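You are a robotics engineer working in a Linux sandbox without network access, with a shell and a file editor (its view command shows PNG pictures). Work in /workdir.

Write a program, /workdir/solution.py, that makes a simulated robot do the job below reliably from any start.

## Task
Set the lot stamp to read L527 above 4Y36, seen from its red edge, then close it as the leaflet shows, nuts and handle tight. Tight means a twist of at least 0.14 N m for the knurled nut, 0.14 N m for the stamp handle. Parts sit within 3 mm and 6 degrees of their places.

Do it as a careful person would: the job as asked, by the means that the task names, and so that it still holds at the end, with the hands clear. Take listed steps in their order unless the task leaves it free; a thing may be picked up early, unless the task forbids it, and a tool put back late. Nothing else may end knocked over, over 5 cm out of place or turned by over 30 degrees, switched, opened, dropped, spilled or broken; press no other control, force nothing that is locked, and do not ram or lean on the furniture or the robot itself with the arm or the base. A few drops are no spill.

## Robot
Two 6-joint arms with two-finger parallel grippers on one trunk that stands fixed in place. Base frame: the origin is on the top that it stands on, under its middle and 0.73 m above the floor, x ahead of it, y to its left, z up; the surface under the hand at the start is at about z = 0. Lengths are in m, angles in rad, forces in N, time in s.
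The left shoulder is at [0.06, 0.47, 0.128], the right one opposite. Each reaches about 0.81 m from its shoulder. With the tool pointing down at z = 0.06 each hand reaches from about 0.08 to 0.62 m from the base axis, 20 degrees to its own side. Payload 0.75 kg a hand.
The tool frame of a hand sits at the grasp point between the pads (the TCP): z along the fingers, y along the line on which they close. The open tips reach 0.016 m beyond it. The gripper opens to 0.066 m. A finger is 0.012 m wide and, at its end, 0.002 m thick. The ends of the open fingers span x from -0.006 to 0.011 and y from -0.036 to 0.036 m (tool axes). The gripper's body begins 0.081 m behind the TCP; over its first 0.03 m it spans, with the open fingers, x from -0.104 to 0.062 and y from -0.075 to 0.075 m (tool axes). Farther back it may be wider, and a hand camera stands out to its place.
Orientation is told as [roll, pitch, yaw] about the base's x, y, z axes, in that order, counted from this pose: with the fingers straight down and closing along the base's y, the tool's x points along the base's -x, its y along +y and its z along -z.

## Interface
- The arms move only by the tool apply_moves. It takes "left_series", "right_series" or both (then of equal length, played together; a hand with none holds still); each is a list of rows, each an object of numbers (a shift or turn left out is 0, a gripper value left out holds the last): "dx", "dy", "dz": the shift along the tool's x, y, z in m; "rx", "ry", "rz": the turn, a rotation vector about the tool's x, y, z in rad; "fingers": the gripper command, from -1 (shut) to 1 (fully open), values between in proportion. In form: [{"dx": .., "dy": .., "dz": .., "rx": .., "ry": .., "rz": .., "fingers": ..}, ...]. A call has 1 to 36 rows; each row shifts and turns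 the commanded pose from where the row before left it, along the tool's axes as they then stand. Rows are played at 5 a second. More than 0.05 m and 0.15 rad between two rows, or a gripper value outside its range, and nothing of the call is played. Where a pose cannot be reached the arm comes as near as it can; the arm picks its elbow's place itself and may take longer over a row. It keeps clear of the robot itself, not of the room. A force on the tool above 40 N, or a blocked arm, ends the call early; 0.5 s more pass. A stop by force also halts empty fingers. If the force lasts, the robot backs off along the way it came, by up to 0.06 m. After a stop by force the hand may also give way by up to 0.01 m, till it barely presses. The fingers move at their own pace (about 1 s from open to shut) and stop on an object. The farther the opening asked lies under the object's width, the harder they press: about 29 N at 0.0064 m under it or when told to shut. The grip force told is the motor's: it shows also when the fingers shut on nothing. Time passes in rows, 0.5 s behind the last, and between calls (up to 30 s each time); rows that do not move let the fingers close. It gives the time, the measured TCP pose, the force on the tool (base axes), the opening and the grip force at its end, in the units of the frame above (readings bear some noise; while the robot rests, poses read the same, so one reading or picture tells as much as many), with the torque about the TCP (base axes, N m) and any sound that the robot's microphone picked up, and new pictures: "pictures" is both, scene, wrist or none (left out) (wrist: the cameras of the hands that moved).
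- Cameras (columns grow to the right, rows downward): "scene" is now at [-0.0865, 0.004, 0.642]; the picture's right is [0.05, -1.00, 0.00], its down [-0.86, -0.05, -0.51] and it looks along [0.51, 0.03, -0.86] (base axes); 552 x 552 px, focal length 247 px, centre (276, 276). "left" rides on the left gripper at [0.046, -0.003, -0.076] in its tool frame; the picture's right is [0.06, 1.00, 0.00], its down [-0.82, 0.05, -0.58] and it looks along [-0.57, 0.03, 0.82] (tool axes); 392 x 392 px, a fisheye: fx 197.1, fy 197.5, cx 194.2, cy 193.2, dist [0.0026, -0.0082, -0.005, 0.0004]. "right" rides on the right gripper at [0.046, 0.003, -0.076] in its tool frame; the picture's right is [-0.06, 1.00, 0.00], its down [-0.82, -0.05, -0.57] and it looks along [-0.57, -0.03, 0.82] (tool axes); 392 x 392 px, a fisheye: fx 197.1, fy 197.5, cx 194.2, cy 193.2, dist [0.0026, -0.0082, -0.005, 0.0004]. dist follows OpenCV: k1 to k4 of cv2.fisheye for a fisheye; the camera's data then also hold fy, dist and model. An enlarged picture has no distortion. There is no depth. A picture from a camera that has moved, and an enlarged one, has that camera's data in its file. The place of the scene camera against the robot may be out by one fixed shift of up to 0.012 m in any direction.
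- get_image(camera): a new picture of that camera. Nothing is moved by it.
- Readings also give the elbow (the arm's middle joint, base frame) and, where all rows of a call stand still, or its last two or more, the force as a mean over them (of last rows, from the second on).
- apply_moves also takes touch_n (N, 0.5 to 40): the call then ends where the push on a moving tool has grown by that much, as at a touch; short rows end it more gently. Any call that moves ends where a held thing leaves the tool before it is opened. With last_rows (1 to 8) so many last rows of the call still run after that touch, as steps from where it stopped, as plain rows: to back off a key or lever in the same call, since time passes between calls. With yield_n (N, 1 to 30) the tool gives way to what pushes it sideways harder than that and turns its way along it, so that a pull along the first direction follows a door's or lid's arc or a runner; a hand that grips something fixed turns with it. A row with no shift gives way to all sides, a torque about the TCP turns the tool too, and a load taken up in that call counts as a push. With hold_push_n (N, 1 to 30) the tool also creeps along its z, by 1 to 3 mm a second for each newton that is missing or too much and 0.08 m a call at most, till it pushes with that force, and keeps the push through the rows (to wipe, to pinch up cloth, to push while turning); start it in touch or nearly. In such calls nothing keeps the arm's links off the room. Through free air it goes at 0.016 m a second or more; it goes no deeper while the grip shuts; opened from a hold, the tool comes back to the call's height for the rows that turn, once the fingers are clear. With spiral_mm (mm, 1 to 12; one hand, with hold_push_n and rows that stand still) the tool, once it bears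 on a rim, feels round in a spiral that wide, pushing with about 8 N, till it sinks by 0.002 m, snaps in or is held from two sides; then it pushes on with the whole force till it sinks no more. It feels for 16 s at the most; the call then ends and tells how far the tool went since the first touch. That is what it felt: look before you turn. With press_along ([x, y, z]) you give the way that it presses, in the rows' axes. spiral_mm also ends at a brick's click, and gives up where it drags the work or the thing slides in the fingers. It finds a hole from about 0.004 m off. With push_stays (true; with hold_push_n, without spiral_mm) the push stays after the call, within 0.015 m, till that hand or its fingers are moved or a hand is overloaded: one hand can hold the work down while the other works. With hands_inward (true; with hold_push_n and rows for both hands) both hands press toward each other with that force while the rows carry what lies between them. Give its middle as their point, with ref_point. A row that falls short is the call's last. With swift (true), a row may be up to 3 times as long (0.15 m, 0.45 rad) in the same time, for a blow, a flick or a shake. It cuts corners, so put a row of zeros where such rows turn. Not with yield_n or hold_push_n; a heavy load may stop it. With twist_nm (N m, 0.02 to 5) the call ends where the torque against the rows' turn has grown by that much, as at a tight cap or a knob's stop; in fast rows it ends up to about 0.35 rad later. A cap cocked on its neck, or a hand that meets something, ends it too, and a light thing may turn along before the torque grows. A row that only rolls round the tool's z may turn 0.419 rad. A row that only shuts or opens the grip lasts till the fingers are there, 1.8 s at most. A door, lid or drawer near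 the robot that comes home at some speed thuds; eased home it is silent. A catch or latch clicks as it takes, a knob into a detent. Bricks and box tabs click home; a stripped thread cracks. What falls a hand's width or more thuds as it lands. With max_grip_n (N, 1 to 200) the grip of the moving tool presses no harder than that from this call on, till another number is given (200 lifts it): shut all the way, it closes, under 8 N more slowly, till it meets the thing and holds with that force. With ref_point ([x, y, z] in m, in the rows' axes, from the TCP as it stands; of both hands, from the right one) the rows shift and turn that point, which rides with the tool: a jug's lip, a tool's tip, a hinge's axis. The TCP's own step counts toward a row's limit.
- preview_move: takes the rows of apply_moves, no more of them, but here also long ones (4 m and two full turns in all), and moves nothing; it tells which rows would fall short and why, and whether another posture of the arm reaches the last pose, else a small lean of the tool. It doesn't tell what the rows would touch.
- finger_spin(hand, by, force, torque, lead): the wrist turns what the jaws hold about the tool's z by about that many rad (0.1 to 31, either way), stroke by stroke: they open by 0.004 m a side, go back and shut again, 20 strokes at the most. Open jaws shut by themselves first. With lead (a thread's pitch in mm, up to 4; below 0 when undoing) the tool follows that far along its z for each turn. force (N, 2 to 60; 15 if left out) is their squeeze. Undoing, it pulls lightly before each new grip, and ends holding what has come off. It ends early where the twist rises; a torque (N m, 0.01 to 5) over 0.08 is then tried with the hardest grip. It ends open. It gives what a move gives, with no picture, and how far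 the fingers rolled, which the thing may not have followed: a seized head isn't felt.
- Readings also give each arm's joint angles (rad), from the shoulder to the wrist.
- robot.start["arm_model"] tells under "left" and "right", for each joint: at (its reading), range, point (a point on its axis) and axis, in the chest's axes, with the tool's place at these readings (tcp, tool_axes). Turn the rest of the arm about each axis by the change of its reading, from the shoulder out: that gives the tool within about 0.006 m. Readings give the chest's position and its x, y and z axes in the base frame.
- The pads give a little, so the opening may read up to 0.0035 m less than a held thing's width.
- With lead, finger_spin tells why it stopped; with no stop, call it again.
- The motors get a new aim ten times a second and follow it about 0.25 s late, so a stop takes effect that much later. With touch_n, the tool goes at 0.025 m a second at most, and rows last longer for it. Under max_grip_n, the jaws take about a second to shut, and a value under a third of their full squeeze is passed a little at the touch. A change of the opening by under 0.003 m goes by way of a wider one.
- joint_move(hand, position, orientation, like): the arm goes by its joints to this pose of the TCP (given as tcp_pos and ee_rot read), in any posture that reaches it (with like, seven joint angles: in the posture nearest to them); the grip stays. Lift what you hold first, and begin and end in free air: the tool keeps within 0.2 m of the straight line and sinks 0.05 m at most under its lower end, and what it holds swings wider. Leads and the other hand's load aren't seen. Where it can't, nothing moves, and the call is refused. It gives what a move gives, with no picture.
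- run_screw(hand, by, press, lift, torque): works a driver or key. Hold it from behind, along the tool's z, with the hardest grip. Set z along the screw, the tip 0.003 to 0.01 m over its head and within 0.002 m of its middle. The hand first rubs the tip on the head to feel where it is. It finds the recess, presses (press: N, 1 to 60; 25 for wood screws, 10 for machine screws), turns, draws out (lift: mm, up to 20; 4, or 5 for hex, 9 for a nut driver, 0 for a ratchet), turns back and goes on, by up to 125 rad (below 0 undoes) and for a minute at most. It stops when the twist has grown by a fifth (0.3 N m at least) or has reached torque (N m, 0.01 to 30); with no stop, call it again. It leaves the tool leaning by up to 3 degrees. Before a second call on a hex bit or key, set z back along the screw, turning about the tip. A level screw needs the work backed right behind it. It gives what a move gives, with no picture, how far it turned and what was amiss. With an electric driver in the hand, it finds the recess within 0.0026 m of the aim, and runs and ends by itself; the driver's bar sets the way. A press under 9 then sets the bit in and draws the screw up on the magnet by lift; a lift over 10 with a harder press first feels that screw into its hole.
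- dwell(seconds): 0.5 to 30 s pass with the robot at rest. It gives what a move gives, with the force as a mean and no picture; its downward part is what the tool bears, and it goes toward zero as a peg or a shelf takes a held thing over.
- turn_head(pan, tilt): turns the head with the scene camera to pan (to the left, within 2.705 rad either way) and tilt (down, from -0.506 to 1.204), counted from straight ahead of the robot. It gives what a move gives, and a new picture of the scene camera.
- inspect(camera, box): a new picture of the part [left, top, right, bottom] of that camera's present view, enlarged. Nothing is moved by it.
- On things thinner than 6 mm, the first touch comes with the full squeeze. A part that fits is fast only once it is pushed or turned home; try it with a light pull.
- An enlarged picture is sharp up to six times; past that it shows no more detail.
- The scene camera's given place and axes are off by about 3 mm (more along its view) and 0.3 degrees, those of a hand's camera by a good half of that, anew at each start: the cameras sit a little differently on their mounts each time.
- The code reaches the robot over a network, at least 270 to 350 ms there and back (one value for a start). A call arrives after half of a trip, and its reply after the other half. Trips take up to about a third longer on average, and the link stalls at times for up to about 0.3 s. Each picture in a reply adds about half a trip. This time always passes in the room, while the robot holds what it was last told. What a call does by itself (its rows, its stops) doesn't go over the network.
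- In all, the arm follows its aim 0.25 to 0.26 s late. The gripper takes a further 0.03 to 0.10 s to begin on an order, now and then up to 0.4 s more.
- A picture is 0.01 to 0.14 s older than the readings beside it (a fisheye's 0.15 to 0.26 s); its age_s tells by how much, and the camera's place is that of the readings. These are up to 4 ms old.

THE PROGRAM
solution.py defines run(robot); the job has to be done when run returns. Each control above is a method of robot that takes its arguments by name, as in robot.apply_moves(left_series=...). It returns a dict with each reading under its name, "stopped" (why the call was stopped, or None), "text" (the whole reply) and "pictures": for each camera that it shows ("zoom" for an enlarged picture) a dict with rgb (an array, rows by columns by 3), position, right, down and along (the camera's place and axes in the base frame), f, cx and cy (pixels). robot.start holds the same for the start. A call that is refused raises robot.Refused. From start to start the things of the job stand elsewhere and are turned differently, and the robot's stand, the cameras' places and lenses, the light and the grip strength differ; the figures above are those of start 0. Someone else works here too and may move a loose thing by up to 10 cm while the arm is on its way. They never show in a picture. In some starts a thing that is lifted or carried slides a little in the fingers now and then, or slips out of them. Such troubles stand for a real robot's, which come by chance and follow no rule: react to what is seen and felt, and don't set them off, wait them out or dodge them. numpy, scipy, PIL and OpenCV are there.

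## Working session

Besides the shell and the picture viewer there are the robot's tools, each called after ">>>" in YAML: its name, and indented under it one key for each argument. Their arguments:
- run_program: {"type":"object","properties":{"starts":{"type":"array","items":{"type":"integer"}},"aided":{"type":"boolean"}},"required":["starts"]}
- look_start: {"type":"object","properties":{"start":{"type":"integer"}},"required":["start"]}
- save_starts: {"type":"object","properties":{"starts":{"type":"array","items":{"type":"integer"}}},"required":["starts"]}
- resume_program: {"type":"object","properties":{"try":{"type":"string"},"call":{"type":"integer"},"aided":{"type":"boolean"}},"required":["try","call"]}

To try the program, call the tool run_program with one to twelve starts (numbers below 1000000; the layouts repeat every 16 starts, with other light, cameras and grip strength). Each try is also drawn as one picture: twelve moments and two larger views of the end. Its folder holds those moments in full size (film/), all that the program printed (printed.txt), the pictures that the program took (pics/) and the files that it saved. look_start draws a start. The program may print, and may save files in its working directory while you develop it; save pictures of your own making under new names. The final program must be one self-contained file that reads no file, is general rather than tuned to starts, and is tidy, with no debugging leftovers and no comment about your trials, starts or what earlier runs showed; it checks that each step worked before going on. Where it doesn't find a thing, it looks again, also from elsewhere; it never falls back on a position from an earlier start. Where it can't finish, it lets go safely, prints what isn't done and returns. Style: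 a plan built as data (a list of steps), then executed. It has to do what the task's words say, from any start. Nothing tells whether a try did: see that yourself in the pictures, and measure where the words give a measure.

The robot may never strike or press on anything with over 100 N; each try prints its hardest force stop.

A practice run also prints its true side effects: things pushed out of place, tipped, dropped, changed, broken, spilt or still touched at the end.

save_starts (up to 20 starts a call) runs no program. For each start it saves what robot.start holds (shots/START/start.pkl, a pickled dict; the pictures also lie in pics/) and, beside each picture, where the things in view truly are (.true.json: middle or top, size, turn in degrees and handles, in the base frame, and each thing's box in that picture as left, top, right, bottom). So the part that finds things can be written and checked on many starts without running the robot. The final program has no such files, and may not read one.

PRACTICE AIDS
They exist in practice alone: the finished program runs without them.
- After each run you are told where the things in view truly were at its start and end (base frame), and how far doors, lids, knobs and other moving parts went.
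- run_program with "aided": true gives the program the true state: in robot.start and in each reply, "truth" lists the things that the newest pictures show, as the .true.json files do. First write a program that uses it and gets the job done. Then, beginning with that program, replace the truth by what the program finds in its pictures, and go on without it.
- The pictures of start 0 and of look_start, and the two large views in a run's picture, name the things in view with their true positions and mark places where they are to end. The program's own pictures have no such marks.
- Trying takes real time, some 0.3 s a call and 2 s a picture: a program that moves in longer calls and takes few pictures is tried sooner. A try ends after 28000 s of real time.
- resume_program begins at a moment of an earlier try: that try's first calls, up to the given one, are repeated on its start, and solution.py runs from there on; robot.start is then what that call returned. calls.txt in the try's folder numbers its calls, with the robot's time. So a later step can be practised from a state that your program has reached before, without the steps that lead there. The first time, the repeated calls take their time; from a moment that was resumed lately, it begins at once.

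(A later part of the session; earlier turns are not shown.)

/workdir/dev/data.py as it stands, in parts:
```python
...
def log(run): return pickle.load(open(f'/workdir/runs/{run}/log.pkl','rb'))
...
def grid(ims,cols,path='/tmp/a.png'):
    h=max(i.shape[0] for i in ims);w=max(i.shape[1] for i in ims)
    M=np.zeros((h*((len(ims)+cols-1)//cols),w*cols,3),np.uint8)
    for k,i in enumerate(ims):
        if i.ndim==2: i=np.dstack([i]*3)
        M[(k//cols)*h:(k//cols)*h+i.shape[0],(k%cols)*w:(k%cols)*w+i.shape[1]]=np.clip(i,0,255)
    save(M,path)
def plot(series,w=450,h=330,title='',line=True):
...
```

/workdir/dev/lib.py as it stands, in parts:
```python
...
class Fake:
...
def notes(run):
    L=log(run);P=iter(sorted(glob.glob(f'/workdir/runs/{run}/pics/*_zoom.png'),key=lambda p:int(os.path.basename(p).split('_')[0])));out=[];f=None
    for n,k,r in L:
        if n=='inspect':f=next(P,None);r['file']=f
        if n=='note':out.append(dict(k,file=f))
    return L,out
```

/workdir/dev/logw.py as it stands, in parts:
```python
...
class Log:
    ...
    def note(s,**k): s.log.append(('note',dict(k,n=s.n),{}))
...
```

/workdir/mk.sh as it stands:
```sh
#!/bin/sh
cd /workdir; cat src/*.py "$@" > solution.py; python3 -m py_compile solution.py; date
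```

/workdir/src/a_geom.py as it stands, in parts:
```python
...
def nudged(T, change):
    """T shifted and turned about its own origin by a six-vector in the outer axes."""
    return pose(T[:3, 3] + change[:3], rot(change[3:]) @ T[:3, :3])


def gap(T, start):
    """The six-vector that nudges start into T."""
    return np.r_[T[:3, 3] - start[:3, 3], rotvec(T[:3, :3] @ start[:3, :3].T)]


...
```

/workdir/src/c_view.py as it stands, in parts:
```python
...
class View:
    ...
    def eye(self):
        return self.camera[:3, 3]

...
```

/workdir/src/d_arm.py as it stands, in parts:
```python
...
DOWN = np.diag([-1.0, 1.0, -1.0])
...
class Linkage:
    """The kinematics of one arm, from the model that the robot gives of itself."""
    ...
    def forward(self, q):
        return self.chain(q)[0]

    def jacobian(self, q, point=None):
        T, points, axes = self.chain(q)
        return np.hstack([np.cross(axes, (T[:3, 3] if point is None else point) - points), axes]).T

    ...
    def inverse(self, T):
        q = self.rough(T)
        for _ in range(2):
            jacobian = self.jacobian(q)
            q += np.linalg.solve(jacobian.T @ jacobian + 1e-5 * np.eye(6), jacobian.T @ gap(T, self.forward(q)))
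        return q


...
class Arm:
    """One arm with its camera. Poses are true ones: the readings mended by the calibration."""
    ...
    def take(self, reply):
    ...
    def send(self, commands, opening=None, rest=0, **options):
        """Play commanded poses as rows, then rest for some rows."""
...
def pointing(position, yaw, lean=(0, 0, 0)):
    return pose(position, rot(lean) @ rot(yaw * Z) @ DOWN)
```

```bash
cd /workdir; cut -c1-260 runs/011_start8/out.txt | awk '/== type 2/{s=1} /== back/{s=0} !s||/aligned|SETB|seat/' | grep -v calibrate | head -120
```

```text
[-0.37 -0.35  0.22  0.79  0.98 -1.53] [-2.31 -0.34 3.17 | 0.00 0.00 -0.00] [-2.51 -0.70 3.08 | 0.15 -0.06 0.00] [-3.28 -1.21 -0.11 | -0.01 -0.00 0.27]
[-0.17  0.19  0.43 -0.79  0.9  -3.02] [2.11 -1.64 -1.97 | -0.00 0.00 0.00] [1.77 -1.32 -2.02 | -0.09 -0.19 -0.01] [-0.04 -0.51 -0.28 | 0.05 0.05 0.01]
== type L
  [39 t147] examine TYPE m0.87 n113 [-3.62 -0.76 0.57 | -0.03 0.01 0.71]
  [41 t150] examine TYPE m0.77 n98 [-0.40 0.40 0.49 | 0.05 0.09 -0.19]
    t159 open 20.6 F [-1.2  1.5 -4.4] M [-0.15 -0.17 -0.01] z 54.8 [] ["left joints allow a turn about the tool's z of: [2.793, -3.142]"]
   grip [0.34 -0.04 1.65 | 0.10 0.19 0.13]
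  [49 t164] examine_held TYPE m0.72 n76 [-0.92 0.65 -0.90 | 0.36 0.06 -0.09]
   grip [1.35 -0.57 2.54 | -0.02 0.53 0.22]
  [50 t164] examine FRAME m0.75 n347 [0.13 1.10 0.22 | -0.04 -0.12 0.01]
   aligned 8 [-0.11 -0.72 15.85 | 0.02 -0.32 0.19]
   down [-0.20 -2.74 11.62 | -0.34 -0.25 -0.15]
    t177 open 20.6 F [ 1.  -2.6 14. ] M [ 0.37  0.09 -0.03] z 46.6 [] ["left joints allow a turn about the tool's z of: [3.316, -2.793]"]
   aligned 3 [-0.11 -0.06 14.83 | -0.19 -0.17 0.19]
   down [0.12 0.88 6.27 | 0.07 -0.17 0.09]
    t182 open 20.6 F [0.8 2.3 1.7] M [-0.06  0.01  0.03] z 41.2 [] ["left joints allow a turn about the tool's z of: [3.316, -2.793]"]
   seat [0.44 0.93 -0.18 | 0.32 -0.16 -0.01]
    t184 open 20.6 F [ 0.  -3.6 11.2] M [0.25 0.17 0.  ] z 34.7 [('stamp fra', [0.172, -0.028, 0.024], -63.0, 0)] ["left joints allow a turn about the tool's z of: [3.316, -2.793]"]
  [69 t190] examine TYPE m0.87 n68 [0.40 -0.16 0.47 | -0.17 -0.03 0.20]
== type 5
  [71 t197] examine TYPE m0.90 n93 [-4.94 -0.88 0.13 | 0.05 0.16 0.32]
  [73 t200] examine TYPE m0.70 n99 [0.05 0.07 0.20 | -0.06 -0.07 -0.03]
    t210 open 20.6 F [-0.2 -0.5 -7.4] M [ 0.03 -0.2   0.01] z 55.9 [] ["left joints allow a turn about the tool's z of: [1.92, -4.189]"]
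   grip [0.43 -0.14 1.82 | 0.37 0.38 -0.21]
  [82 t218] examine_held TYPE m0.70 n76 [-0.30 -0.25 -2.37 | -0.11 -0.36 -0.37]
   grip [0.41 -0.62 4.17 | 0.11 0.10 0.16]
  [83 t218] examine FRAME m0.67 n366 [0.55 -0.98 -0.49 | -0.16 0.01 0.19]
   aligned 1 [-0.11 0.11 14.24 | 0.02 -0.09 0.07]
   down [0.52 -1.16 11.82 | -0.37 0.02 0.13]
    t224 open 20.6 F [ 0.1 -5.  15.1] M [0.42 0.12 0.01] z 47.8 [] ["left joints allow a turn about the tool's z of: [3.316, -2.793]"]
   aligned 5 [0.16 0.13 17.45 | -0.23 0.37 0.05]
   down [0.33 -1.86 11.92 | -0.67 0.32 0.06]
    t232 open 20.6 F [ 0.3 -5.4 13.2] M [0.36 0.03 0.03] z 47.9 [] ["left joints allow a turn about the tool's z of: [3.316, -2.793]"]
   aligned 5 [-0.25 -0.04 15.02 | -0.21 -0.02 -0.10]
   down [0.39 -1.34 11.89 | -0.52 -0.06 -0.10]
    t239 open 20.6 F [ 0.9 -3.8 14.6] M [0.42 0.05 0.  ] z 47.9 [] ["left joints allow a turn about the tool's z of: [3.316, -2.793]"]
   aligned 6 [0.06 0.06 14.63 | -0.05 -0.06 0.18]
   down [0.07 0.97 6.04 | -0.00 -0.04 0.20]
    t247 open 20.6 F [ 0.9 -2.6  3.9] M [ 0.24  0.05 -0.02] z 42.0 [] ["left joints allow a turn about the tool's z of: [3.316, -2.793]"]
   seat [-0.21 1.05 0.15 | -0.00 -0.05 0.21]
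    t249 open 20.6 F [0.1 1.7 7.9] M [ 0.28  0.11 -0.02] z 36.1 [('stamp fra', [0.172, -0.028, 0.024], -63.0, 0)] ["left joints allow a turn about the tool's z of: [3.316, -2.793]"]
  [110 t255] examine TYPE m0.87 n82 [-0.29 0.76 1.57 | 0.11 0.08 0.31]
   aligned 10 [0.43 -1.15 16.82 | -0.62 0.33 0.01]
   aligned 10 [-0.13 -1.50 18.26 | -0.34 0.41 0.12]
   aligned 6 [-0.15 0.11 16.88 | -0.23 -0.38 -0.09]
   seat [0.31 -0.25 0.13 | -0.06 -0.23 -0.17]
   aligned 3 [0.15 0.11 15.61 | -0.04 0.00 0.05]
   seat [0.46 0.49 0.97 | 0.39 0.04 -0.10]
   aligned 2 [0.19 0.05 14.79 | 0.18 -0.10 0.03]
   aligned 8 [0.11 -0.19 15.78 | -0.04 0.18 0.03]
   aligned 9 [-0.22 -0.41 16.23 | 0.26 0.22 0.02]
   aligned 10 [0.10 0.33 12.59 | 0.01 0.21 0.03]
   seat [0.56 0.25 0.18 | -0.08 0.01 0.18]
   aligned 2 [0.17 0.18 14.02 | 0.03 -0.17 0.02]
   seat [1.15 0.79 -0.17 | -0.40 -0.22 0.05]
   aligned 1 [-0.19 -0.17 15.44 | -0.11 0.04 0.11]
   aligned 10 [0.65 -0.77 19.14 | 0.02 -0.21 -0.01]
   aligned 4 [0.04 -0.19 16.09 | 0.21 0.16 -0.02]
   aligned 6 [-0.06 0.27 15.66 | -0.04 0.15 0.10]
   seat [-0.00 0.42 -0.23 | 0.12 -0.03 -0.09]
   aligned 10 [0.22 -1.37 26.51 | -0.29 -0.16 -0.03]
   aligned 10 [0.30 -1.07 25.91 | 0.10 0.20 0.07]
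   aligned 7 [-0.04 0.17 10.27 | -0.12 0.13 0.12]
   seat [0.17 1.10 -0.34 | -0.04 -0.03 0.03]
== back plate
  [348 t630] examine PLATE m0.79 n236 [-6.08 -3.09 3.05 | 0.23 4.12 1.36]
  [350 t632] examine PLATE m0.75 n225 [-0.20 0.19 0.36 | 0.06 0.08 -0.01]
    t641 open 24.8 F [-0.5 -0.3 -7.2] M [ 0.14 -0.25 -0.04] z 44.8 [] ["right joints allow a turn about the tool's z of: [1.571, -4.363]"]
   grip [0.29 -0.02 0.02 | 0.08 0.04 -0.27]
  [357 t648] examine_held PLATE m0.74 n172 [-0.03 -0.75 0.52 | -6.80 0.40 2.08]
   grip [1.05 -0.03 -0.49 | 0.02 6.83 -2.42]
  [358 t648] examine FRAME m0.42 n199 [1.49 -1.03 -0.80 | 0.03 -0.04 0.12]
   aligned 1 [0.07 0.19 21.80 | 0.07 -0.12 -0.05]
   down [0.18 -0.52 14.43 | -0.03 -0.04 0.03]
    t655 open 24.8 F [-0.9 -0.8 -0.4] M [-0.06 -0.03 -0.02] z 67.0 [] ["right joints allow a turn about the tool's z of: [3.142, -2.793]"]
   seat [-0.09 0.15 2.27 | -0.12 0.16 0.02]
    t658 open 24.8 F [-1.   1.9 10.6] M [-0.45 -0.07 -0.06] z 54.8 [('stamp fra', [0.172, -0.028, 0.024], -63.0, 0)] ["right joints allow a turn about the tool's z of: [3.142, -2.793]"]
  [366 t662] examine PLATE m0.68 n210 [0.71 -0.13 2.34 | -1.74 -0.55 0.05]
== nut
  [368 t668] examine NUT m0.59 n91 [-4.70 -2.78 -1.72 | -0.12 0.04 0.40]
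  [370 t671] examine NUT m0.64 n91 [-0.24 0.14 -0.32 | 0.01 -0.06 0.03]
    t676 open 19.2 F [ 0.7 -1.5 -6.8] M [ 0.2  -0.16 -0.06] z 43.0 [] ["right joints allow a turn about the tool's z of: [2.793, -3.142]"]
   grip [-0.36 0.02 -1.62 | -0.17 -0.04 -0.24]
  [375 t682] examine_held NUT m0.67 n51 [-0.29 0.90 0.30 | -0.57 0.45 -0.01]
   grip [-1.24 0.34 -1.94 | -0.60 0.55 -0.25]
  [376 t682] examine PLATE m0.83 n205 [0.69 0.54 -0.37 | -0.05 0.45 -0.24]
  [377 t682] fit STUD m0.68 n25 [0.66 -0.62 0.00 | -0.00 -0.00 0.00]
   aligned 2 [0.18 0.06 14.12 | 0.09 0.02 -0.09]
   down [0.42 1.29 13.29 | 0.59 -0.14 0.03]
    t690 open 19.2 F [ 0.1  2.8 17. ] M [-0.4   0.03  0.04] z 63.6 [] ["right joints allow a turn about the tool's z of: [2.967, -2.967]"]
   spin [ 0.    0.   -0.   -0.    0.01  3.04] [-0.48 -2.04 12.30 | 2.17 -4.36 -173.80]
    t712 open 5.3 F [-0.5 -1.6  1.6] M [ 0.1   0.08 -0.03] z 62.6 [('stamp fra', [0.172, -0.028, 0.024], -64.0, 0), ('knurled n', [0.146, 0.014, 0.045], 116.0, 90), ('knurled n', [0.354, -0.189, 0.015], -139.0, 0)] ['fingers rolled: 2.618', 'strokes: 2', 'stop
   spin [-0.    0.04 -0.04  0.02  0.01 -0.13] [-2.47 3.91 1.88 | -0.06 -4.68 -166.91]
    t789 open 3.5 F [1.2 5.7 2.6] M [-0.25  0.03  0.05] z 52.1 [('stamp fra', [0.172, -0.028, 0.024], -63.0, 0), ('knurled n', [0.17, -0.004, 0.045], 92.0, 90), ('knurled n', [0.354, -0.189, 0.015], -139.0, 0)] ['fingers rolled: 1.047', 'strokes: 1', 'stopped:
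   spin [ 0.01  0.    0.    0.01 -0.01 -0.33] [-6.65 7.39 1.57 | -0.20 -2.83 -147.45]
    t810 open 0.0 F [0.7 3.8 1.1] M [-0.13  0.02 -0.02] z 51.9 [('stamp fra', [0.172, -0.027, 0.024], -64.0, 0), ('knurled n', [0.171, -0.003, 0.045], 91.0, 90), ('knurled n', [0.354, -0.189, 0.015], -139.0, 0)] ['fingers rolled: 0.122', 'strokes: 1', 'stopped
   spin [-0. -0.  0.  0. -0. -0.] [-6.67 7.42 1.55 | -0.23 -2.68 -147.40]
    t813 open 0.0 F [0.4 2.2 1. ] M [-0.16  0.07  0.  ] z 51.9 [('stamp fra', [0.172, -0.027, 0.024], -64.0, 0), ('knurled n', [0.171, -0.003, 0.045], 91.0, 90), ('knurled n', [0.354, -0.189, 0.015], -139.0, 0)] ['fingers rolled: 0.0', 'strokes: 0', 'stopped: 
  [389 t817] examine NUT m0.07 n60 [-6.75 4.04 0.08 | 0.00 0.00 -0.02]
the nut is not where it was
== nut
  [391 t826] examine NUT m0.63 n90 [-3.96 -3.15 -1.94 | -0.09 0.02 0.16]
  [393 t828] examine NUT m0.59 n91 [-0.15 -0.11 -0.20 | 0.00 0.04 -0.02]
    t835 open 20.6 F [ 1.3 -0.2 -4.9] M [ 0.16 -0.19  0.03] z 44.7 [] ["right joints allow a turn about the tool's z of: [2.967, -3.142]"]
   grip [0.74 -0.03 0.99 | 0.25 -0.06 -0.36]
  [399 t839] examine_held NUT m0.57 n58 [0.79 1.43 -0.65 | 2.25 -1.66 0.07]
   grip [-0.91 0.11 1.59 | 0.40 -2.85 -0.36]
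  [400 t839] examine PLATE m0.39 n178 [-2.24 -4.85 0.02 | -0.45 1.62 -0.20]
  [401 t839] fit STUD m0.42 n83 [-2.01 1.52 0.00 | -0.02 -0.02 0.00]
   aligned 4 [-0.03 -0.13 15.56 | -0.25 -0.28 -0.08]
   down [-0.00 1.12 8.24 | 0.07 -0.22 -0.20]
    t849 open 20.6 F [0.5 2.2 9.8] M [-0.31  0.02  0.03] z 65.5 [] ["right joints allow a turn about the tool's z of: [2.793, -3.316]"]
   spin [-0.01  0.   -0.02  0.    0.01  1.76] [4.38 1.39 12.39 | -5.86 -8.07 -101.09]
    t893 open 0.0 F [1.6 0.6 2.3] M [ 0.1  -0.09  0.  ] z 69.6 [('stamp fra', [0.17, -0.029, 0.024], -67.0, 0), ('knurled n', [0.171, -0.005, 0.045], 88.0, 90), ('knurled n', [0.196, -0.086, 0.047], 78.0, 0)] ['fingers rolled: 2.496', 'strokes: 4', 'stopped: t
   spin [0. 0. 0. 0. 0. 0.] [4.38 1.39 12.39 | -5.86 -8.07 -101.09]
    t895 open 0.0 F [1.5 1.5 3. ] M [ 0.11 -0.05  0.03] z 69.6 [('stamp fra', [0.17, -0.029, 0.024], -67.0, 0), ('knurled n', [0.171, -0.005, 0.045], 88.0, 90), ('knurled n', [0.196, -0.086, 0.047], 78.0, 0)] ['fingers rolled: 0.0', 'strokes: 0', 'stopped: the
   spin [-0.  0. -0.  0.  0. -0.] [4.25 1.27 12.40 | -5.99 -8.07 -101.08]
    t898 open 0.0 F [ 0.4 -0.1  3. ] M [ 0.09 -0.08  0.01] z 69.6 [('stamp fra', [0.17, -0.029, 0.024], -67.0, 0), ('knurled n', [0.171, -0.005, 0.045], 88.0, 90), ('knurled n', [0.196, -0.086, 0.047], 78.0, 0)] ['fingers rolled: 0.0', 'strokes: 0', 'stopped: 
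   spin [0. 0. 0. 0. 0. 0.] [4.25 1.27 12.40 | -5.99 -8.07 -101.08]
    t900 open 0.0 F [1.8 0.8 3.1] M [ 0.08 -0.05  0.01] z 69.6 [('stamp fra', [0.17, -0.029, 0.024], -67.0, 0), ('knurled n', [0.171, -0.005, 0.045], 88.0, 90), ('knurled n', [0.196, -0.086, 0.047], 78.0, 0)] ['fingers rolled: 0.0', 'strokes: 0', 'stopped: the
```

View /workdir/runs/011_start8/film.png

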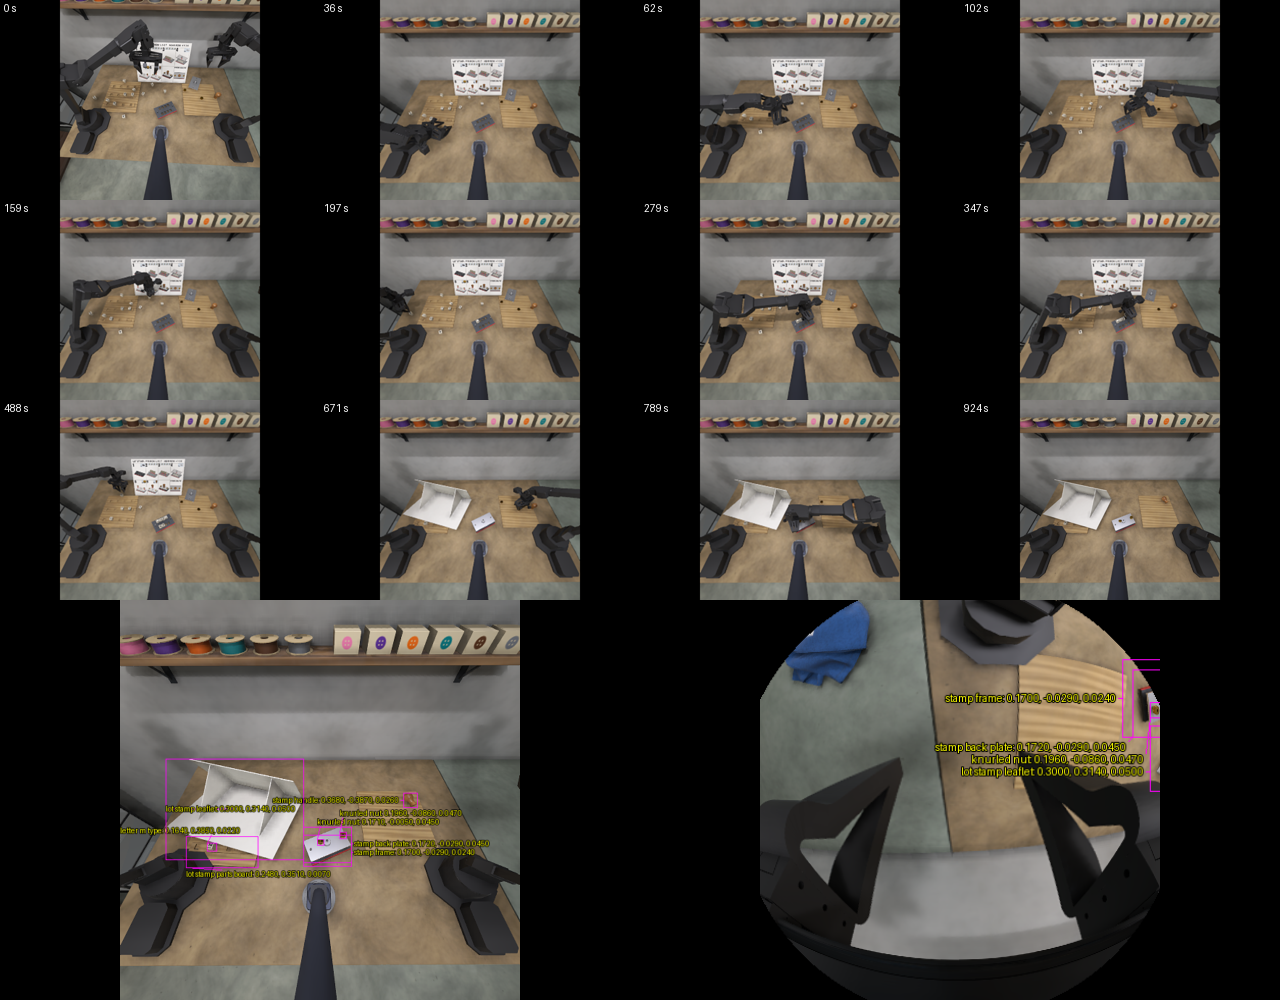

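```bash
cd /workdir; grep -o "'fingers rolled.*" runs/011_start8/out.txt | cut -c1-260 | sed -n '1,2p;5p'; tail -7 runs/011_start8/out.txt | cut -c1-330; cd dev; cat > t17.py <<'E'
from lib import *
import sys
def trace(run,h):
    L=log(run);a=Arm(Fake(L),h);out=[]
    for n,k,r in L:
        if n=='apply_moves' and h+'_series' in k:
            for row in k[h+'_series']: a.command=a.command@nudged(np.eye(4),np.array([row.get(x,0) for x in('dx','dy','dz','rx','ry','rz')]))
            a.take(r)
            if r['stopped']:a.command=a.reading
            out.append((r['n'],a.links.inverse(a.command),a.q,len(k[h+'_series']),r))
        elif n=='finger_spin' and k['hand']==h: a.take(r);a.command=a.reading
    return a,out
if __name__=='__main__':
    a,o=trace('011_start8','left')
    Q=np.array([x[2] for x in o])
    for tick in (2*np.pi/4096,):print(np.abs(np.exp(2j*np.pi*Q/tick).mean(0)))
    np.set_printoptions(precision=1,formatter={'float':'{:6.1f}'.format})
    q0=None
    for n,c,q,rows,r in o:
        if 126<=n<=152:
            if q0 is None:q0=q
            print(n,rows,(c-q0)*1e3,(q-q0)*1e3,np.array(r['left_force']))
E
python3 t17.py
```

```text
'fingers rolled: 2.618', 'strokes: 2', 'stopped: the grip shut on nothing']
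'fingers rolled: 1.047', 'strokes: 1', 'stopped: the grip shut on nothing']
'fingers rolled: 2.496', 'strokes: 4', 'stopped: the grip shut on nothing']
   spin [0. 0. 0. 0. 0. 0.] [4.25 1.27 12.40 | -5.99 -8.07 -101.08]
    t900 open 0.0 F [1.8 0.8 3.1] M [ 0.08 -0.05  0.01] z 69.6 [('stamp fra', [0.17, -0.029, 0.024], -67.0, 0), ('knurled n', [0.171, -0.005, 0.045], 88.0, 90), ('knurled n', [0.196, -0.086, 0.047], 78.0, 0)] ['fingers rolled: 0.0', 'strokes: 0', 'stopped: the jaws are shut, and hold nothing']
  [415 t905] examine NUT m0.50 n86 [-3.55 -2.46 1.75 | -0.12 -0.12 1.26]
== handle
  [417 t913] examine HANDLE m0.53 n108 [-6.02 -3.14 -0.49 | -0.02 -0.03 -0.19]
  [419 t916] examine HANDLE m0.07 n124 [2.34 6.49 0.29 | -0.07 0.04 -0.02]
SETBACK the handle is not where it was
[0.06 0.05 0.04 0.01 0.06 0.04]
126 1 [  -2.1  -12.7    0.3    7.3   -0.5   -7.6] [   0.0    0.0    0.0    0.0    0.0    0.0] [   0.8   -2.6    0.5]
127 1 [  -2.2  -13.6    0.8    5.1   -5.3   -8.6] [  -0.1   -0.6    1.1   -0.2   -1.5   -0.0] [  -1.5    4.7   -1.3]
128 1 [  -2.3  -14.2    1.9    4.7   -7.5   -9.5] [  -0.4   -0.0   -1.0   -0.2    0.0   -0.3] [  -1.6    5.7   -2.5]
129 1 [  -2.5  -13.6   -0.2    6.6   -7.0  -10.7] [   0.1   -0.9   -0.7   -0.5   -1.3   -9.8] [  -1.5    3.9   -2.2]
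130 1 [  -2.1  -14.5    0.1    3.8   -7.6   -5.2] [  -0.8   -0.5   -1.0    1.2  -12.1  -10.2] [   1.7   -8.7    0.2]
131 1 [  -3.0  -14.1   -0.2    4.7   -1.6   -3.9] [  -0.5   -1.0   -0.0   -0.1  -12.3   -3.5] [   1.0   -4.0   -1.5]
132 1 [  -2.6  -14.6    0.8    5.7    0.9   -5.0] [  -1.3   -0.7    1.1    0.7  -10.8   -4.5] [   2.7   -9.5    0.6]
133 5 [  -3.4   14.3   20.2    6.5  -28.0   -6.1] [  -2.6    4.8   12.0    1.3  -25.3   -7.9] [  -0.2   -2.4    2.6]
134 2 [   2.5   -8.8   -7.1   -3.5    4.4    2.4] [  -0.6    4.3    5.4   -8.2   -3.7    1.9] [  -2.1    6.0   -2.8]
135 2 [   4.1   -9.3  -11.6   -2.4    2.2    0.2] [  -0.8    3.1   -8.3   -7.3    5.9    1.3] [  -1.9    7.2   -3.0]
136 1 [   0.1  -10.6   -8.7    5.7   11.8   -6.7] [   0.2    4.5  -11.9   -1.9    7.8   -8.3] [   0.7   -2.3   -1.5]
137 1 [   1.1   -9.2  -12.3    4.2   17.4   -0.7] [  -0.4    4.7  -12.3   -0.5   13.9   -2.3] [  -0.6    1.8   -1.8]
138 1 [   0.4   -9.0  -12.7    5.6   12.0   -4.9] [  -0.4    4.8  -13.3   -0.5   14.7   -2.3] [  -1.3    3.2   -2.1]
139 1 [   0.5   -8.8  -13.7    5.6   11.4   -5.1] [  -0.2    3.5  -11.6   -1.0   12.4   -1.9] [  -1.6    1.9   -2.5]
140 1 [   0.7  -10.1  -12.0    5.1    9.4   -5.2] [  -0.2    3.1  -12.2   -1.0   13.4   -1.9] [  -1.1    2.8   -1.8]
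141 1 [   0.7  -10.6  -12.6    5.1    9.2   -5.5] [  -0.1    3.2  -13.3   -1.0   14.5   -1.9] [  -1.3    6.7   -2.8]
142 1 [   0.7  -10.5  -13.8    5.1    9.3   -5.6] [  -0.1    3.3  -11.3    0.6    1.8   -1.3] [   2.6   -9.9    0.1]
143 1 [   0.8  -10.4  -11.8    3.7   13.8   -6.1] [  -0.1    2.9  -10.4    0.8    2.1   -1.4] [   2.3   -7.8   -0.6]
144 5 [   0.7   17.8    7.8    6.1  -15.9   -3.3] [   1.5   11.4   -1.0   -4.9  -12.3    3.0] [   0.9   -1.8    3.7]
145 2 [   5.6  -29.2   -8.5   -4.0    4.2   -2.3] [   4.6   -1.6    3.7   -6.8   -3.5    1.6] [   1.0    0.0   -4.7]
146 2 [   0.7   14.3  -11.6   -4.5    1.7   -0.2] [   4.4   -2.4    3.1  -10.4   -3.4    2.5] [  -1.8    6.1    1.3]
147 1 [   3.8   -9.2   -2.5   -7.3   -4.0    4.5] [   5.1   -1.0    1.6  -11.1   -6.2    3.4] [   1.1   -6.5    1.7]
148 1 [   4.5   -7.8   -4.0   -9.0   -1.1    5.9] [   5.1   -1.3    2.4  -11.1   -6.8    3.4] [   1.9   -7.1    1.2]
149 1 [   4.4   -8.0   -3.2   -9.7   -1.6    6.5] [   4.7   -1.8    2.8  -19.0   -6.7   14.4] [   0.7   -2.1   -0.3]
150 1 [   4.1   -8.5   -2.8   -5.8   -1.5    0.6] [   5.3   -3.0    4.9  -13.7   -9.0    4.4] [   1.7   -6.8    0.7]
151 5 [   4.7   19.1   17.8   -6.9  -27.4    1.2] [   4.7    9.5   12.8  -13.3  -27.5    4.1] [   0.1   -3.0    3.6]
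152 6 [  -0.0   37.0   23.3   -0.1  -45.3   -3.6] [   3.8   20.7   20.5  -11.8  -44.7    1.0] [  -0.7   -4.0   11.5]
```

```bash
cd /workdir/dev; cat > t18.py <<'E'
from t17 import *
a,o=trace('011_start8','left')
o=[x for x in o if x[0]<300]
E=np.array([c-q for n,c,q,_,r in o]);Q=np.array([x[2] for x in o]);D=np.diff(Q,axis=0,prepend=Q[:1])
TAU=np.array([-a.links.jacobian(q).T@np.r_[r['left_force'],r['left_wrist_torque']] for n,c,q,_,r in o])
free=np.array([x[4]['left_force'][2]<6 for x in o])
ims=[]
for j in range(6):
    k,b=np.polyfit(E[:,j],TAU[:,j],1);print(j,'K %.0f b %.2f res %.2f Nm = %.2f mrad'%(k,b,np.std(TAU[:,j]-k*E[:,j]),np.std(TAU[:,j]/k-E[:,j])*1e3))
    ims.append(plot([(E[m,j]*1e3,TAU[m,j]) for m in((D[:,j]>.02)&free,(D[:,j]<-.02)&free,(abs(D[:,j])<.002)&free,(D[:,j]>.003)&(D[:,j]<.02)&free,~free)],line=False,title='j%d'%j,w=480,h=360))
grid(ims,3)
E
python3 t18.py
```

```text
0 K 10 b -0.06 res 0.27 Nm = 26.56 mrad
1 K 77 b 0.73 res 1.53 Nm = 19.99 mrad
2 K 161 b 0.80 res 1.68 Nm = 10.44 mrad
3 K 1 b -0.02 res 0.11 Nm = 86.63 mrad
4 K 19 b 0.15 res 1.05 Nm = 54.11 mrad
5 K 0 b -0.00 res 0.03 Nm = 96.90 mrad
```

View /tmp/a.png

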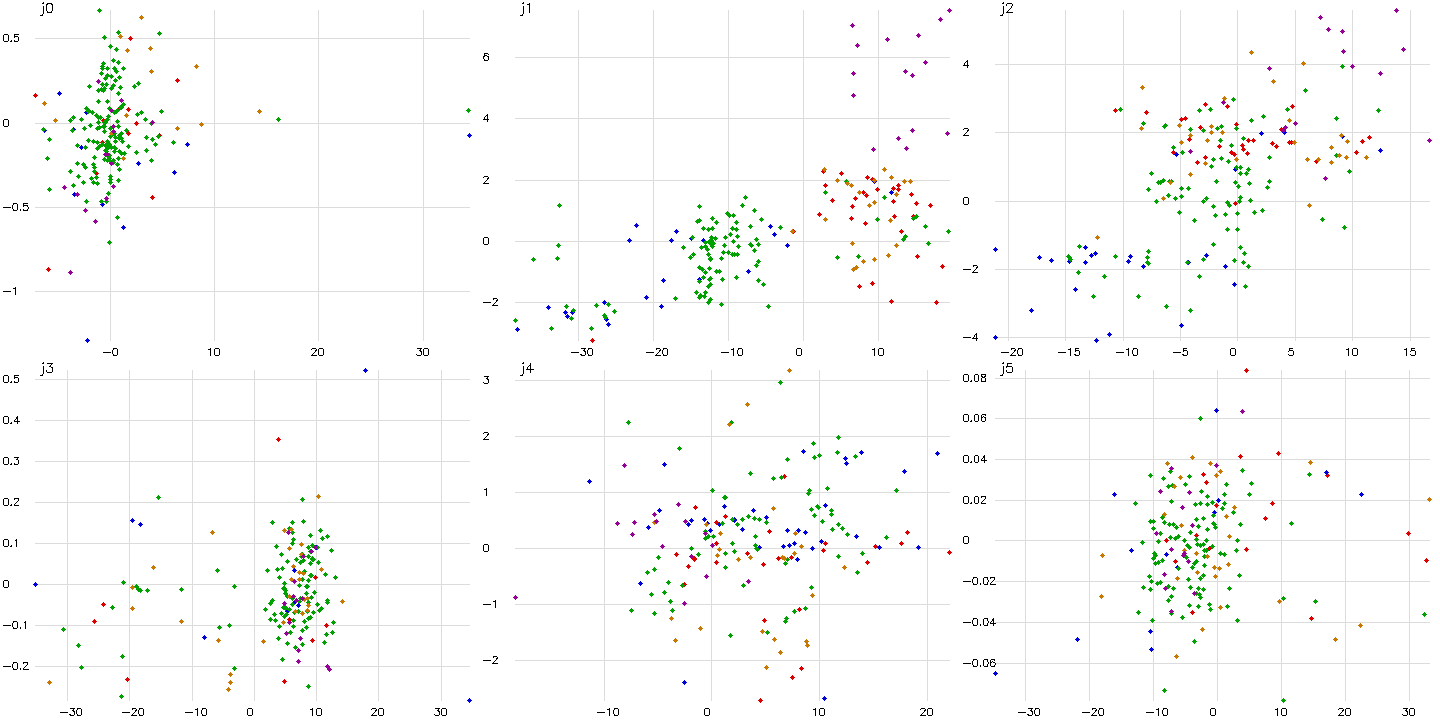

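```bash
cd /workdir; cat > dev/e4.py <<'E'
@logged
def run(robot):
    a=Arm(robot,'left');T=pointing([.2,0,.12],-1.2)
    r=robot.joint_move(hand='left',position=[.2,0,.12],orientation=[0,0,-1.2]);a.take(r);a.command=T;print(r['text'])
    q0=a.links.inverse(T)
    def cmd(tag,dq,n=1):
        a.send([a.links.forward(q0+np.array(d)*1e-3) for d in np.atleast_2d(dq)]);LOG.note(tag=tag,c=np.atleast_2d(dq)[-1],q=(a.q-q0)*1e3,F=a.reply['left_force'],j=a.reply['left_joint angles'])
    e=np.eye(6)
    for i in range(12):cmd('still',0*e[0])
    tri=lambda A,s:np.r_[np.arange(0,A,s),np.arange(A,-A,-s),np.arange(-A,0,s)]
    for x in tri(15,1.25):cmd('j4',x*e[4])
    for x in tri(15,1.25):cmd('j3',x*e[3])
    for x in tri(21,1.75):cmd('j2',x*e[2])
    for x in tri(36,3):cmd('j1',x*e[1])
    for x in tri(9,.75):cmd('j0',x*e[0])
E
./mk.sh dev/logw.py dev/e4.py
```

```text
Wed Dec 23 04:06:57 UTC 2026
```

>>> run_program:
  starts: [8]
  aided: true

```text
start 8: the program ran to its end; ended at 257 s after 253 calls; force stops 0; side effects: none; picture: runs/012_start8/film.png
truly, at the start (base frame, m): stamp frame middle [0.172, -0.028, 0.024], turned -63.0 degrees; two type middle [0.333, -0.022, 0.014], turned 99.0 degrees; three type middle [0.42, 0.333, 0.022], turned -5.0 degrees; four type middle [0.103, 0.265, 0.014], turned 112.0 degrees; five type middle [0.246, 0.533, 0.014], turned -47.0 degrees; six type middle [0.299, 0.153, 0.014], turned -106.0 degrees; seven type middle [0.331, 0.233, 0.022], turned -23.0 degrees; letter l type middle [0.398, 0.089, 0.014], turned -63.0 degrees; letter y type middle [0.224, 0.417, 0.022], turned 171.0 degrees; stamp back plate middle [0.438, -0.286, 0.023], turned -24.0 degrees; knurled nut middle [0.281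, -0.316, 0.015], turned 177.0 degrees; knurled nut middle [0.354, -0.189, 0.015], turned -139.0 degrees; stamp handle middle [0.298, -0.432, 0.037], turned -8.0 degrees; lot stamp parts board middle [0.283, -0.305, 0.004], turned -90.0 degrees; nine type middle [0.283, 0.235, 0.022], turned -90.0 degrees; lot stamp leaflet middle [0.533, 0.01, 0.133], turned -90.0 degrees
truly, at the end (base frame, m): stamp frame middle [0.172, -0.028, 0.024], turned -63.0 degrees; two type middle [0.333, -0.022, 0.014], turned 99.0 degrees; four type middle [0.103, 0.265, 0.014], turned 112.0 degrees; five type middle [0.246, 0.533, 0.014], turned -47.0 degrees; six type middle [0.299, 0.153, 0.014], turned -106.0 degrees; seven type middle [0.331, 0.233, 0.022], turned -23.0 degrees; letter l type middle [0.398, 0.089, 0.014], turned -63.0 degrees; letter y type middle [0.224, 0.417, 0.022], turned 171.0 degrees; stamp back plate middle [0.438, -0.286, 0.023], turned -24.0 degrees; knurled nut middle [0.281, -0.316, 0.015], turned 177.0 degrees; knurled nut middle [0.354, -0.189, 0.015], turned -139.0 degrees; stamp handle middle [0.298, -0.432, 0.037], turned -8.0 degrees; nine type middle [0.283, 0.235, 0.022], turned -90.0 degrees; lot stamp parts board middle [0.283, -0.305, 0.004], turned -90.0 degrees; eight type middle [0.283, 0.295, 0.022], turned -90.0 degrees; lot stamp leaflet middle [0.533, 0.01, 0.133], turned -90.0 degrees
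```

```bash
cd /workdir/dev; cat ../runs/012_start8/out.txt | grep -v '^right' | cut -c1-200; cat > t19.py <<'E'
from lib import *
L,N=notes('012_start8');ims=[]
for tag in('still','j4','j3','j2','j1','j0'):
    K=[k for k in N if k['tag']==tag];C=np.array([k['c'] for k in K]);Q=np.array([k['q'] for k in K]);F=np.array([k['F'] for k in K]);t=np.arange(len(K))
    ims.append(np.vstack([plot([(t,Q[:,j]) for j in range(6)]+[(t,C.sum(1))],title=tag+' r0 b1 g2 o3 p4 c5',w=500,h=330),plot([(t,F[:,j]) for j in range(3)],w=500,h=130)]))
grid(ims,3)
E
python3 t19.py
```

```text
time: 1.6
left_tcp_pos: [0.2013, 0.001, 0.1185]
left_ee_rot: [0.0, 0.006, -1.19]
left_force: [0.3, -1.8, 3.7]
left_wrist_torque: [0.18, 0.01, -0.01]
left_gripper_width: 0.0661
left_grasp_force: 0.0
left_joint angles: [1.278, 0.492, 0.0, 1.232, 0.002, 1.422, 0.087]
left_elbow: [0.1158, 0.2841, 0.364]
chest position: [-0.0, 0.0001, 0.128]
chest axes: [[1.0, 0.0, 0.0], [0.0, 1.0, 0.0], [0.0, 0.0, 1.0]]
head pan, tilt: [0.047, 1.077]
```

View /tmp/a.png

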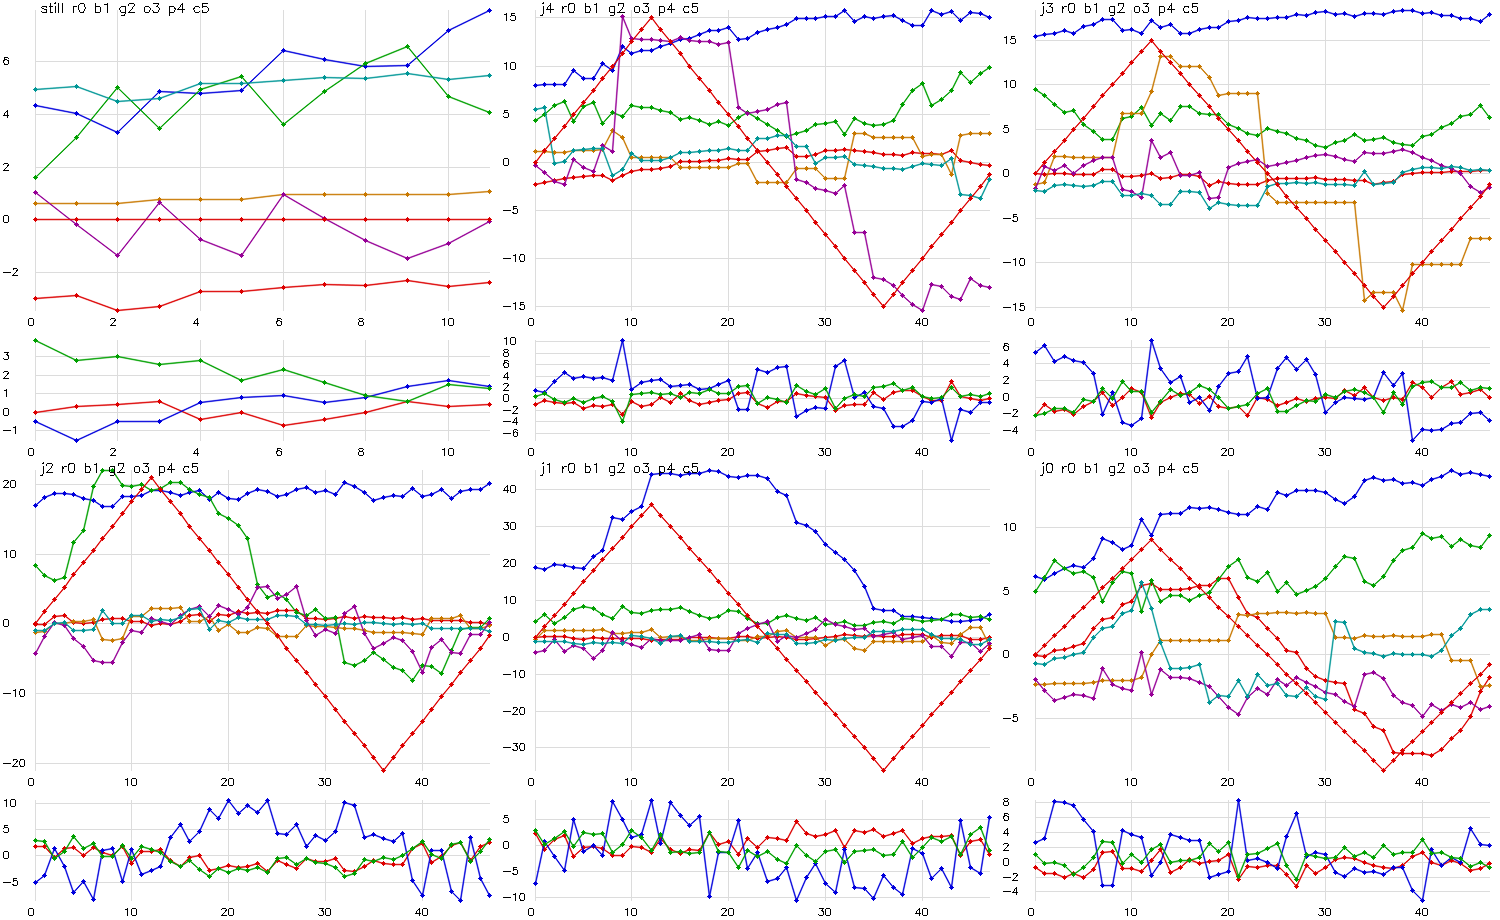

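```bash
cd /workdir/dev; cat > t19.py <<'E'
from lib import *
L,N=notes('012_start8');ims=[];a=Arm(Fake(L),'left');T=pointing([.2,0,.12],-1.2);q0=a.links.inverse(T)
for tag in('still','j4','j3','j2','j1','j0'):
    K=[k for k in N if k['tag']==tag];C=np.array([k['c'] for k in K]);Q=(np.array([k['j'] for k in K])[:,Linkage.JOINTS]-q0)*1e3;t=np.arange(len(K))
    E=np.array([gap(a.links.forward(q0+k['q']*1e-3),a.links.forward(q0+q*1e-3)) for k,q in zip(K,Q)]);print(tag,E.mean(0)*1e3,E.std(0)*1e3)
    ims.append(plot([(t,Q[:,j]) for j in range(6)]+[(t,C.sum(1))],title=tag+' r0 b1 g2 o3 p4 c5',w=460,h=300))
grid(ims,3)
R=[r for n,k,r in L if n=='apply_moves']
for r in R[:6]+R[17:24]:print(r['left_tcp_pos'],r['left_ee_rot'],r['left_joint angles'],r['left_elbow'])
E
python3 t19.py
```

```text
still [ 0.13 -0.17  0.24 -0.03 -1.22 -0.93] [0.16 0.17 0.27 0.9  0.35 0.47]
j4 [ 0.06 -0.15  0.11  0.11 -0.07 -0.22] [0.28 0.26 0.29 1.11 0.93 0.98]
j3 [ 0.01 -0.09 -0.07  0.08  0.02  0.09] [0.25 0.17 0.26 1.18 0.52 0.69]
j2 [ 0.07 -0.05  0.05 -0.14  0.08 -0.69] [0.35 0.17 0.3  0.98 1.2  0.9 ]
j1 [-0.06 -0.09  0.2  -0.18 -0.44 -0.65] [0.14 0.2  0.33 1.07 0.69 0.87]
j0 [ 0.03 -0.12  0.02 -0.16  0.14 -0.11] [0.35 0.25 0.34 1.37 0.75 0.99]
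[0.2011, 0.001, 0.1174] [0.0, 0.007, -1.192] [1.278, 0.494, 0.0, 1.234, 0.002, 1.421, 0.086] [0.1158, 0.2841, 0.364]
[0.201, 0.0011, 0.1171] [0.0, 0.007, -1.192] [1.278, 0.494, 0.0, 1.234, 0.002, 1.421, 0.086] [0.1158, 0.2841, 0.364]
[0.2012, 0.0014, 0.1169] [0.0, 0.007, -1.192] [1.278, 0.496, 0.0, 1.234, 0.002, 1.421, 0.086] [0.1159, 0.2832, 0.3639]
[0.2011, 0.0014, 0.1166] [0.0, 0.009, -1.192] [1.278, 0.496, 0.0, 1.234, 0.002, 1.421, 0.086] [0.1159, 0.2832, 0.3639]
[0.2008, 0.0014, 0.1162] [0.0, 0.009, -1.192] [1.278, 0.496, 0.0, 1.236, 0.002, 1.421, 0.086] [0.1159, 0.2832, 0.3639]
[0.2008, 0.0014, 0.116] [0.0, 0.009, -1.192] [1.278, 0.496, 0.0, 1.236, 0.002, 1.421, 0.086] [0.1159, 0.2832, 0.3639]
[0.2001, 0.0015, 0.114] [0.0, 0.014, -1.197] [1.279, 0.499, 0.0, 1.237, 0.002, 1.421, 0.08] [0.1161, 0.282, 0.3627]
[0.2, 0.0015, 0.1139] [0.0, 0.014, -1.197] [1.279, 0.499, 0.0, 1.237, 0.002, 1.421, 0.08] [0.1161, 0.282, 0.3627]
[0.2, 0.0015, 0.1138] [0.0, 0.016, -1.197] [1.279, 0.499, 0.0, 1.237, 0.002, 1.421, 0.08] [0.1161, 0.282, 0.3627]
[0.1998, 0.0016, 0.1138] [-0.002, 0.016, -1.199] [1.279, 0.499, 0.0, 1.237, 0.002, 1.421, 0.08] [0.1161, 0.282, 0.3627]
[0.1989, 0.0042, 0.1128] [0.0, 0.032, -1.199] [1.279, 0.501, 0.0, 1.236, 0.002, 1.435, 0.08] [0.1158, 0.2821, 0.3621]
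[0.1992, 0.0041, 0.1128] [0.002, 0.03, -1.198] [1.279, 0.501, 0.0, 1.236, 0.0, 1.435, 0.082] [0.1158, 0.2821, 0.3621]
[0.1991, 0.004, 0.1127] [0.002, 0.03, -1.199] [1.281, 0.503, 0.0, 1.236, 0.0, 1.435, 0.082] [0.1158, 0.2821, 0.3621]
```

View /tmp/a.png

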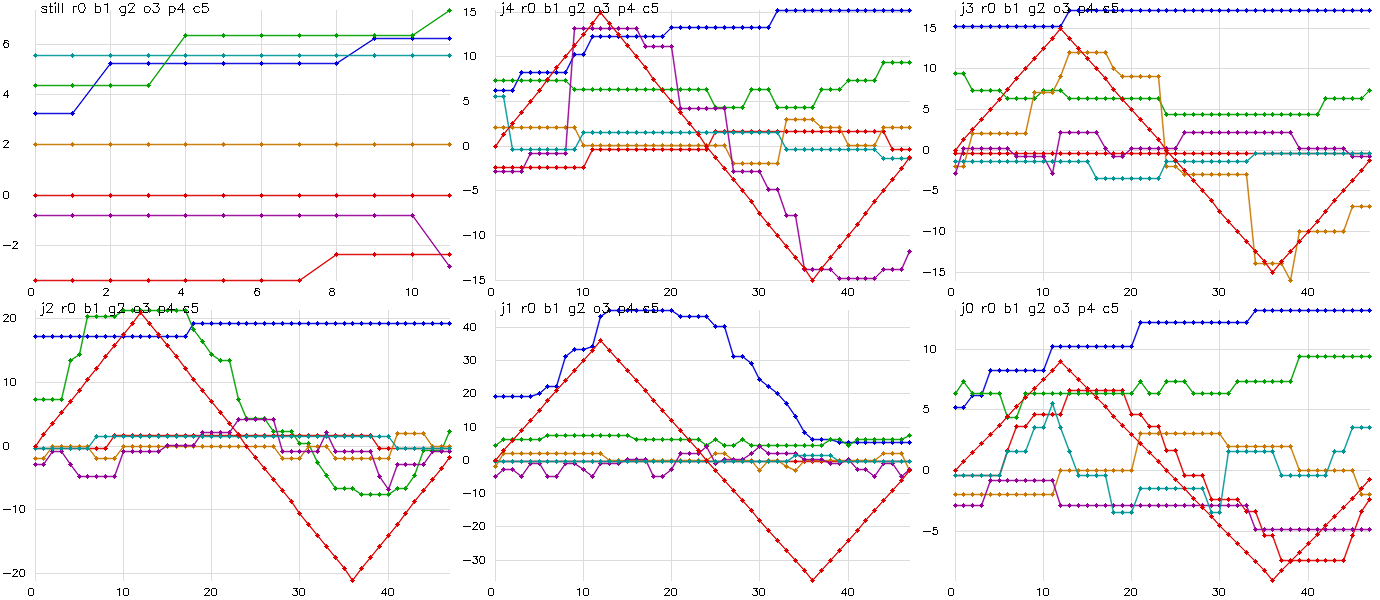

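```bash
cd /workdir/dev; cat > t19.py <<'E'
from lib import *
L,N=notes('012_start8');ims=[];a=Arm(Fake(L),'left');T=pointing([.2,0,.12],-1.2);q0=a.links.inverse(T)
eul=lambda T:(Rotation.from_matrix(T[:3,:3]@DOWN).as_euler('xyz')-[0,0,-1.2])*1e3
for f in (eul,lambda P:(P[:3,3]-T[:3,3])[:2]*1e3):
  for tag in('j4','j3','j0'):
    K=[k for k in N if k['tag']==tag];t=np.arange(len(K))
    C=np.array([f(a.links.forward(q0+k['c']*1e-3)) for k in K]);Q=np.array([f(a.links.forward(q0+k['q']*1e-3)) for k in K])
    ims.append(plot([(t,Q[:,j]) for j in range(Q.shape[1])]+[(t,C[:,j]) for j in range(Q.shape[1])],title=tag,w=460,h=300))
grid(ims,3)
E
python3 t19.py
```

```text
(no output)
```

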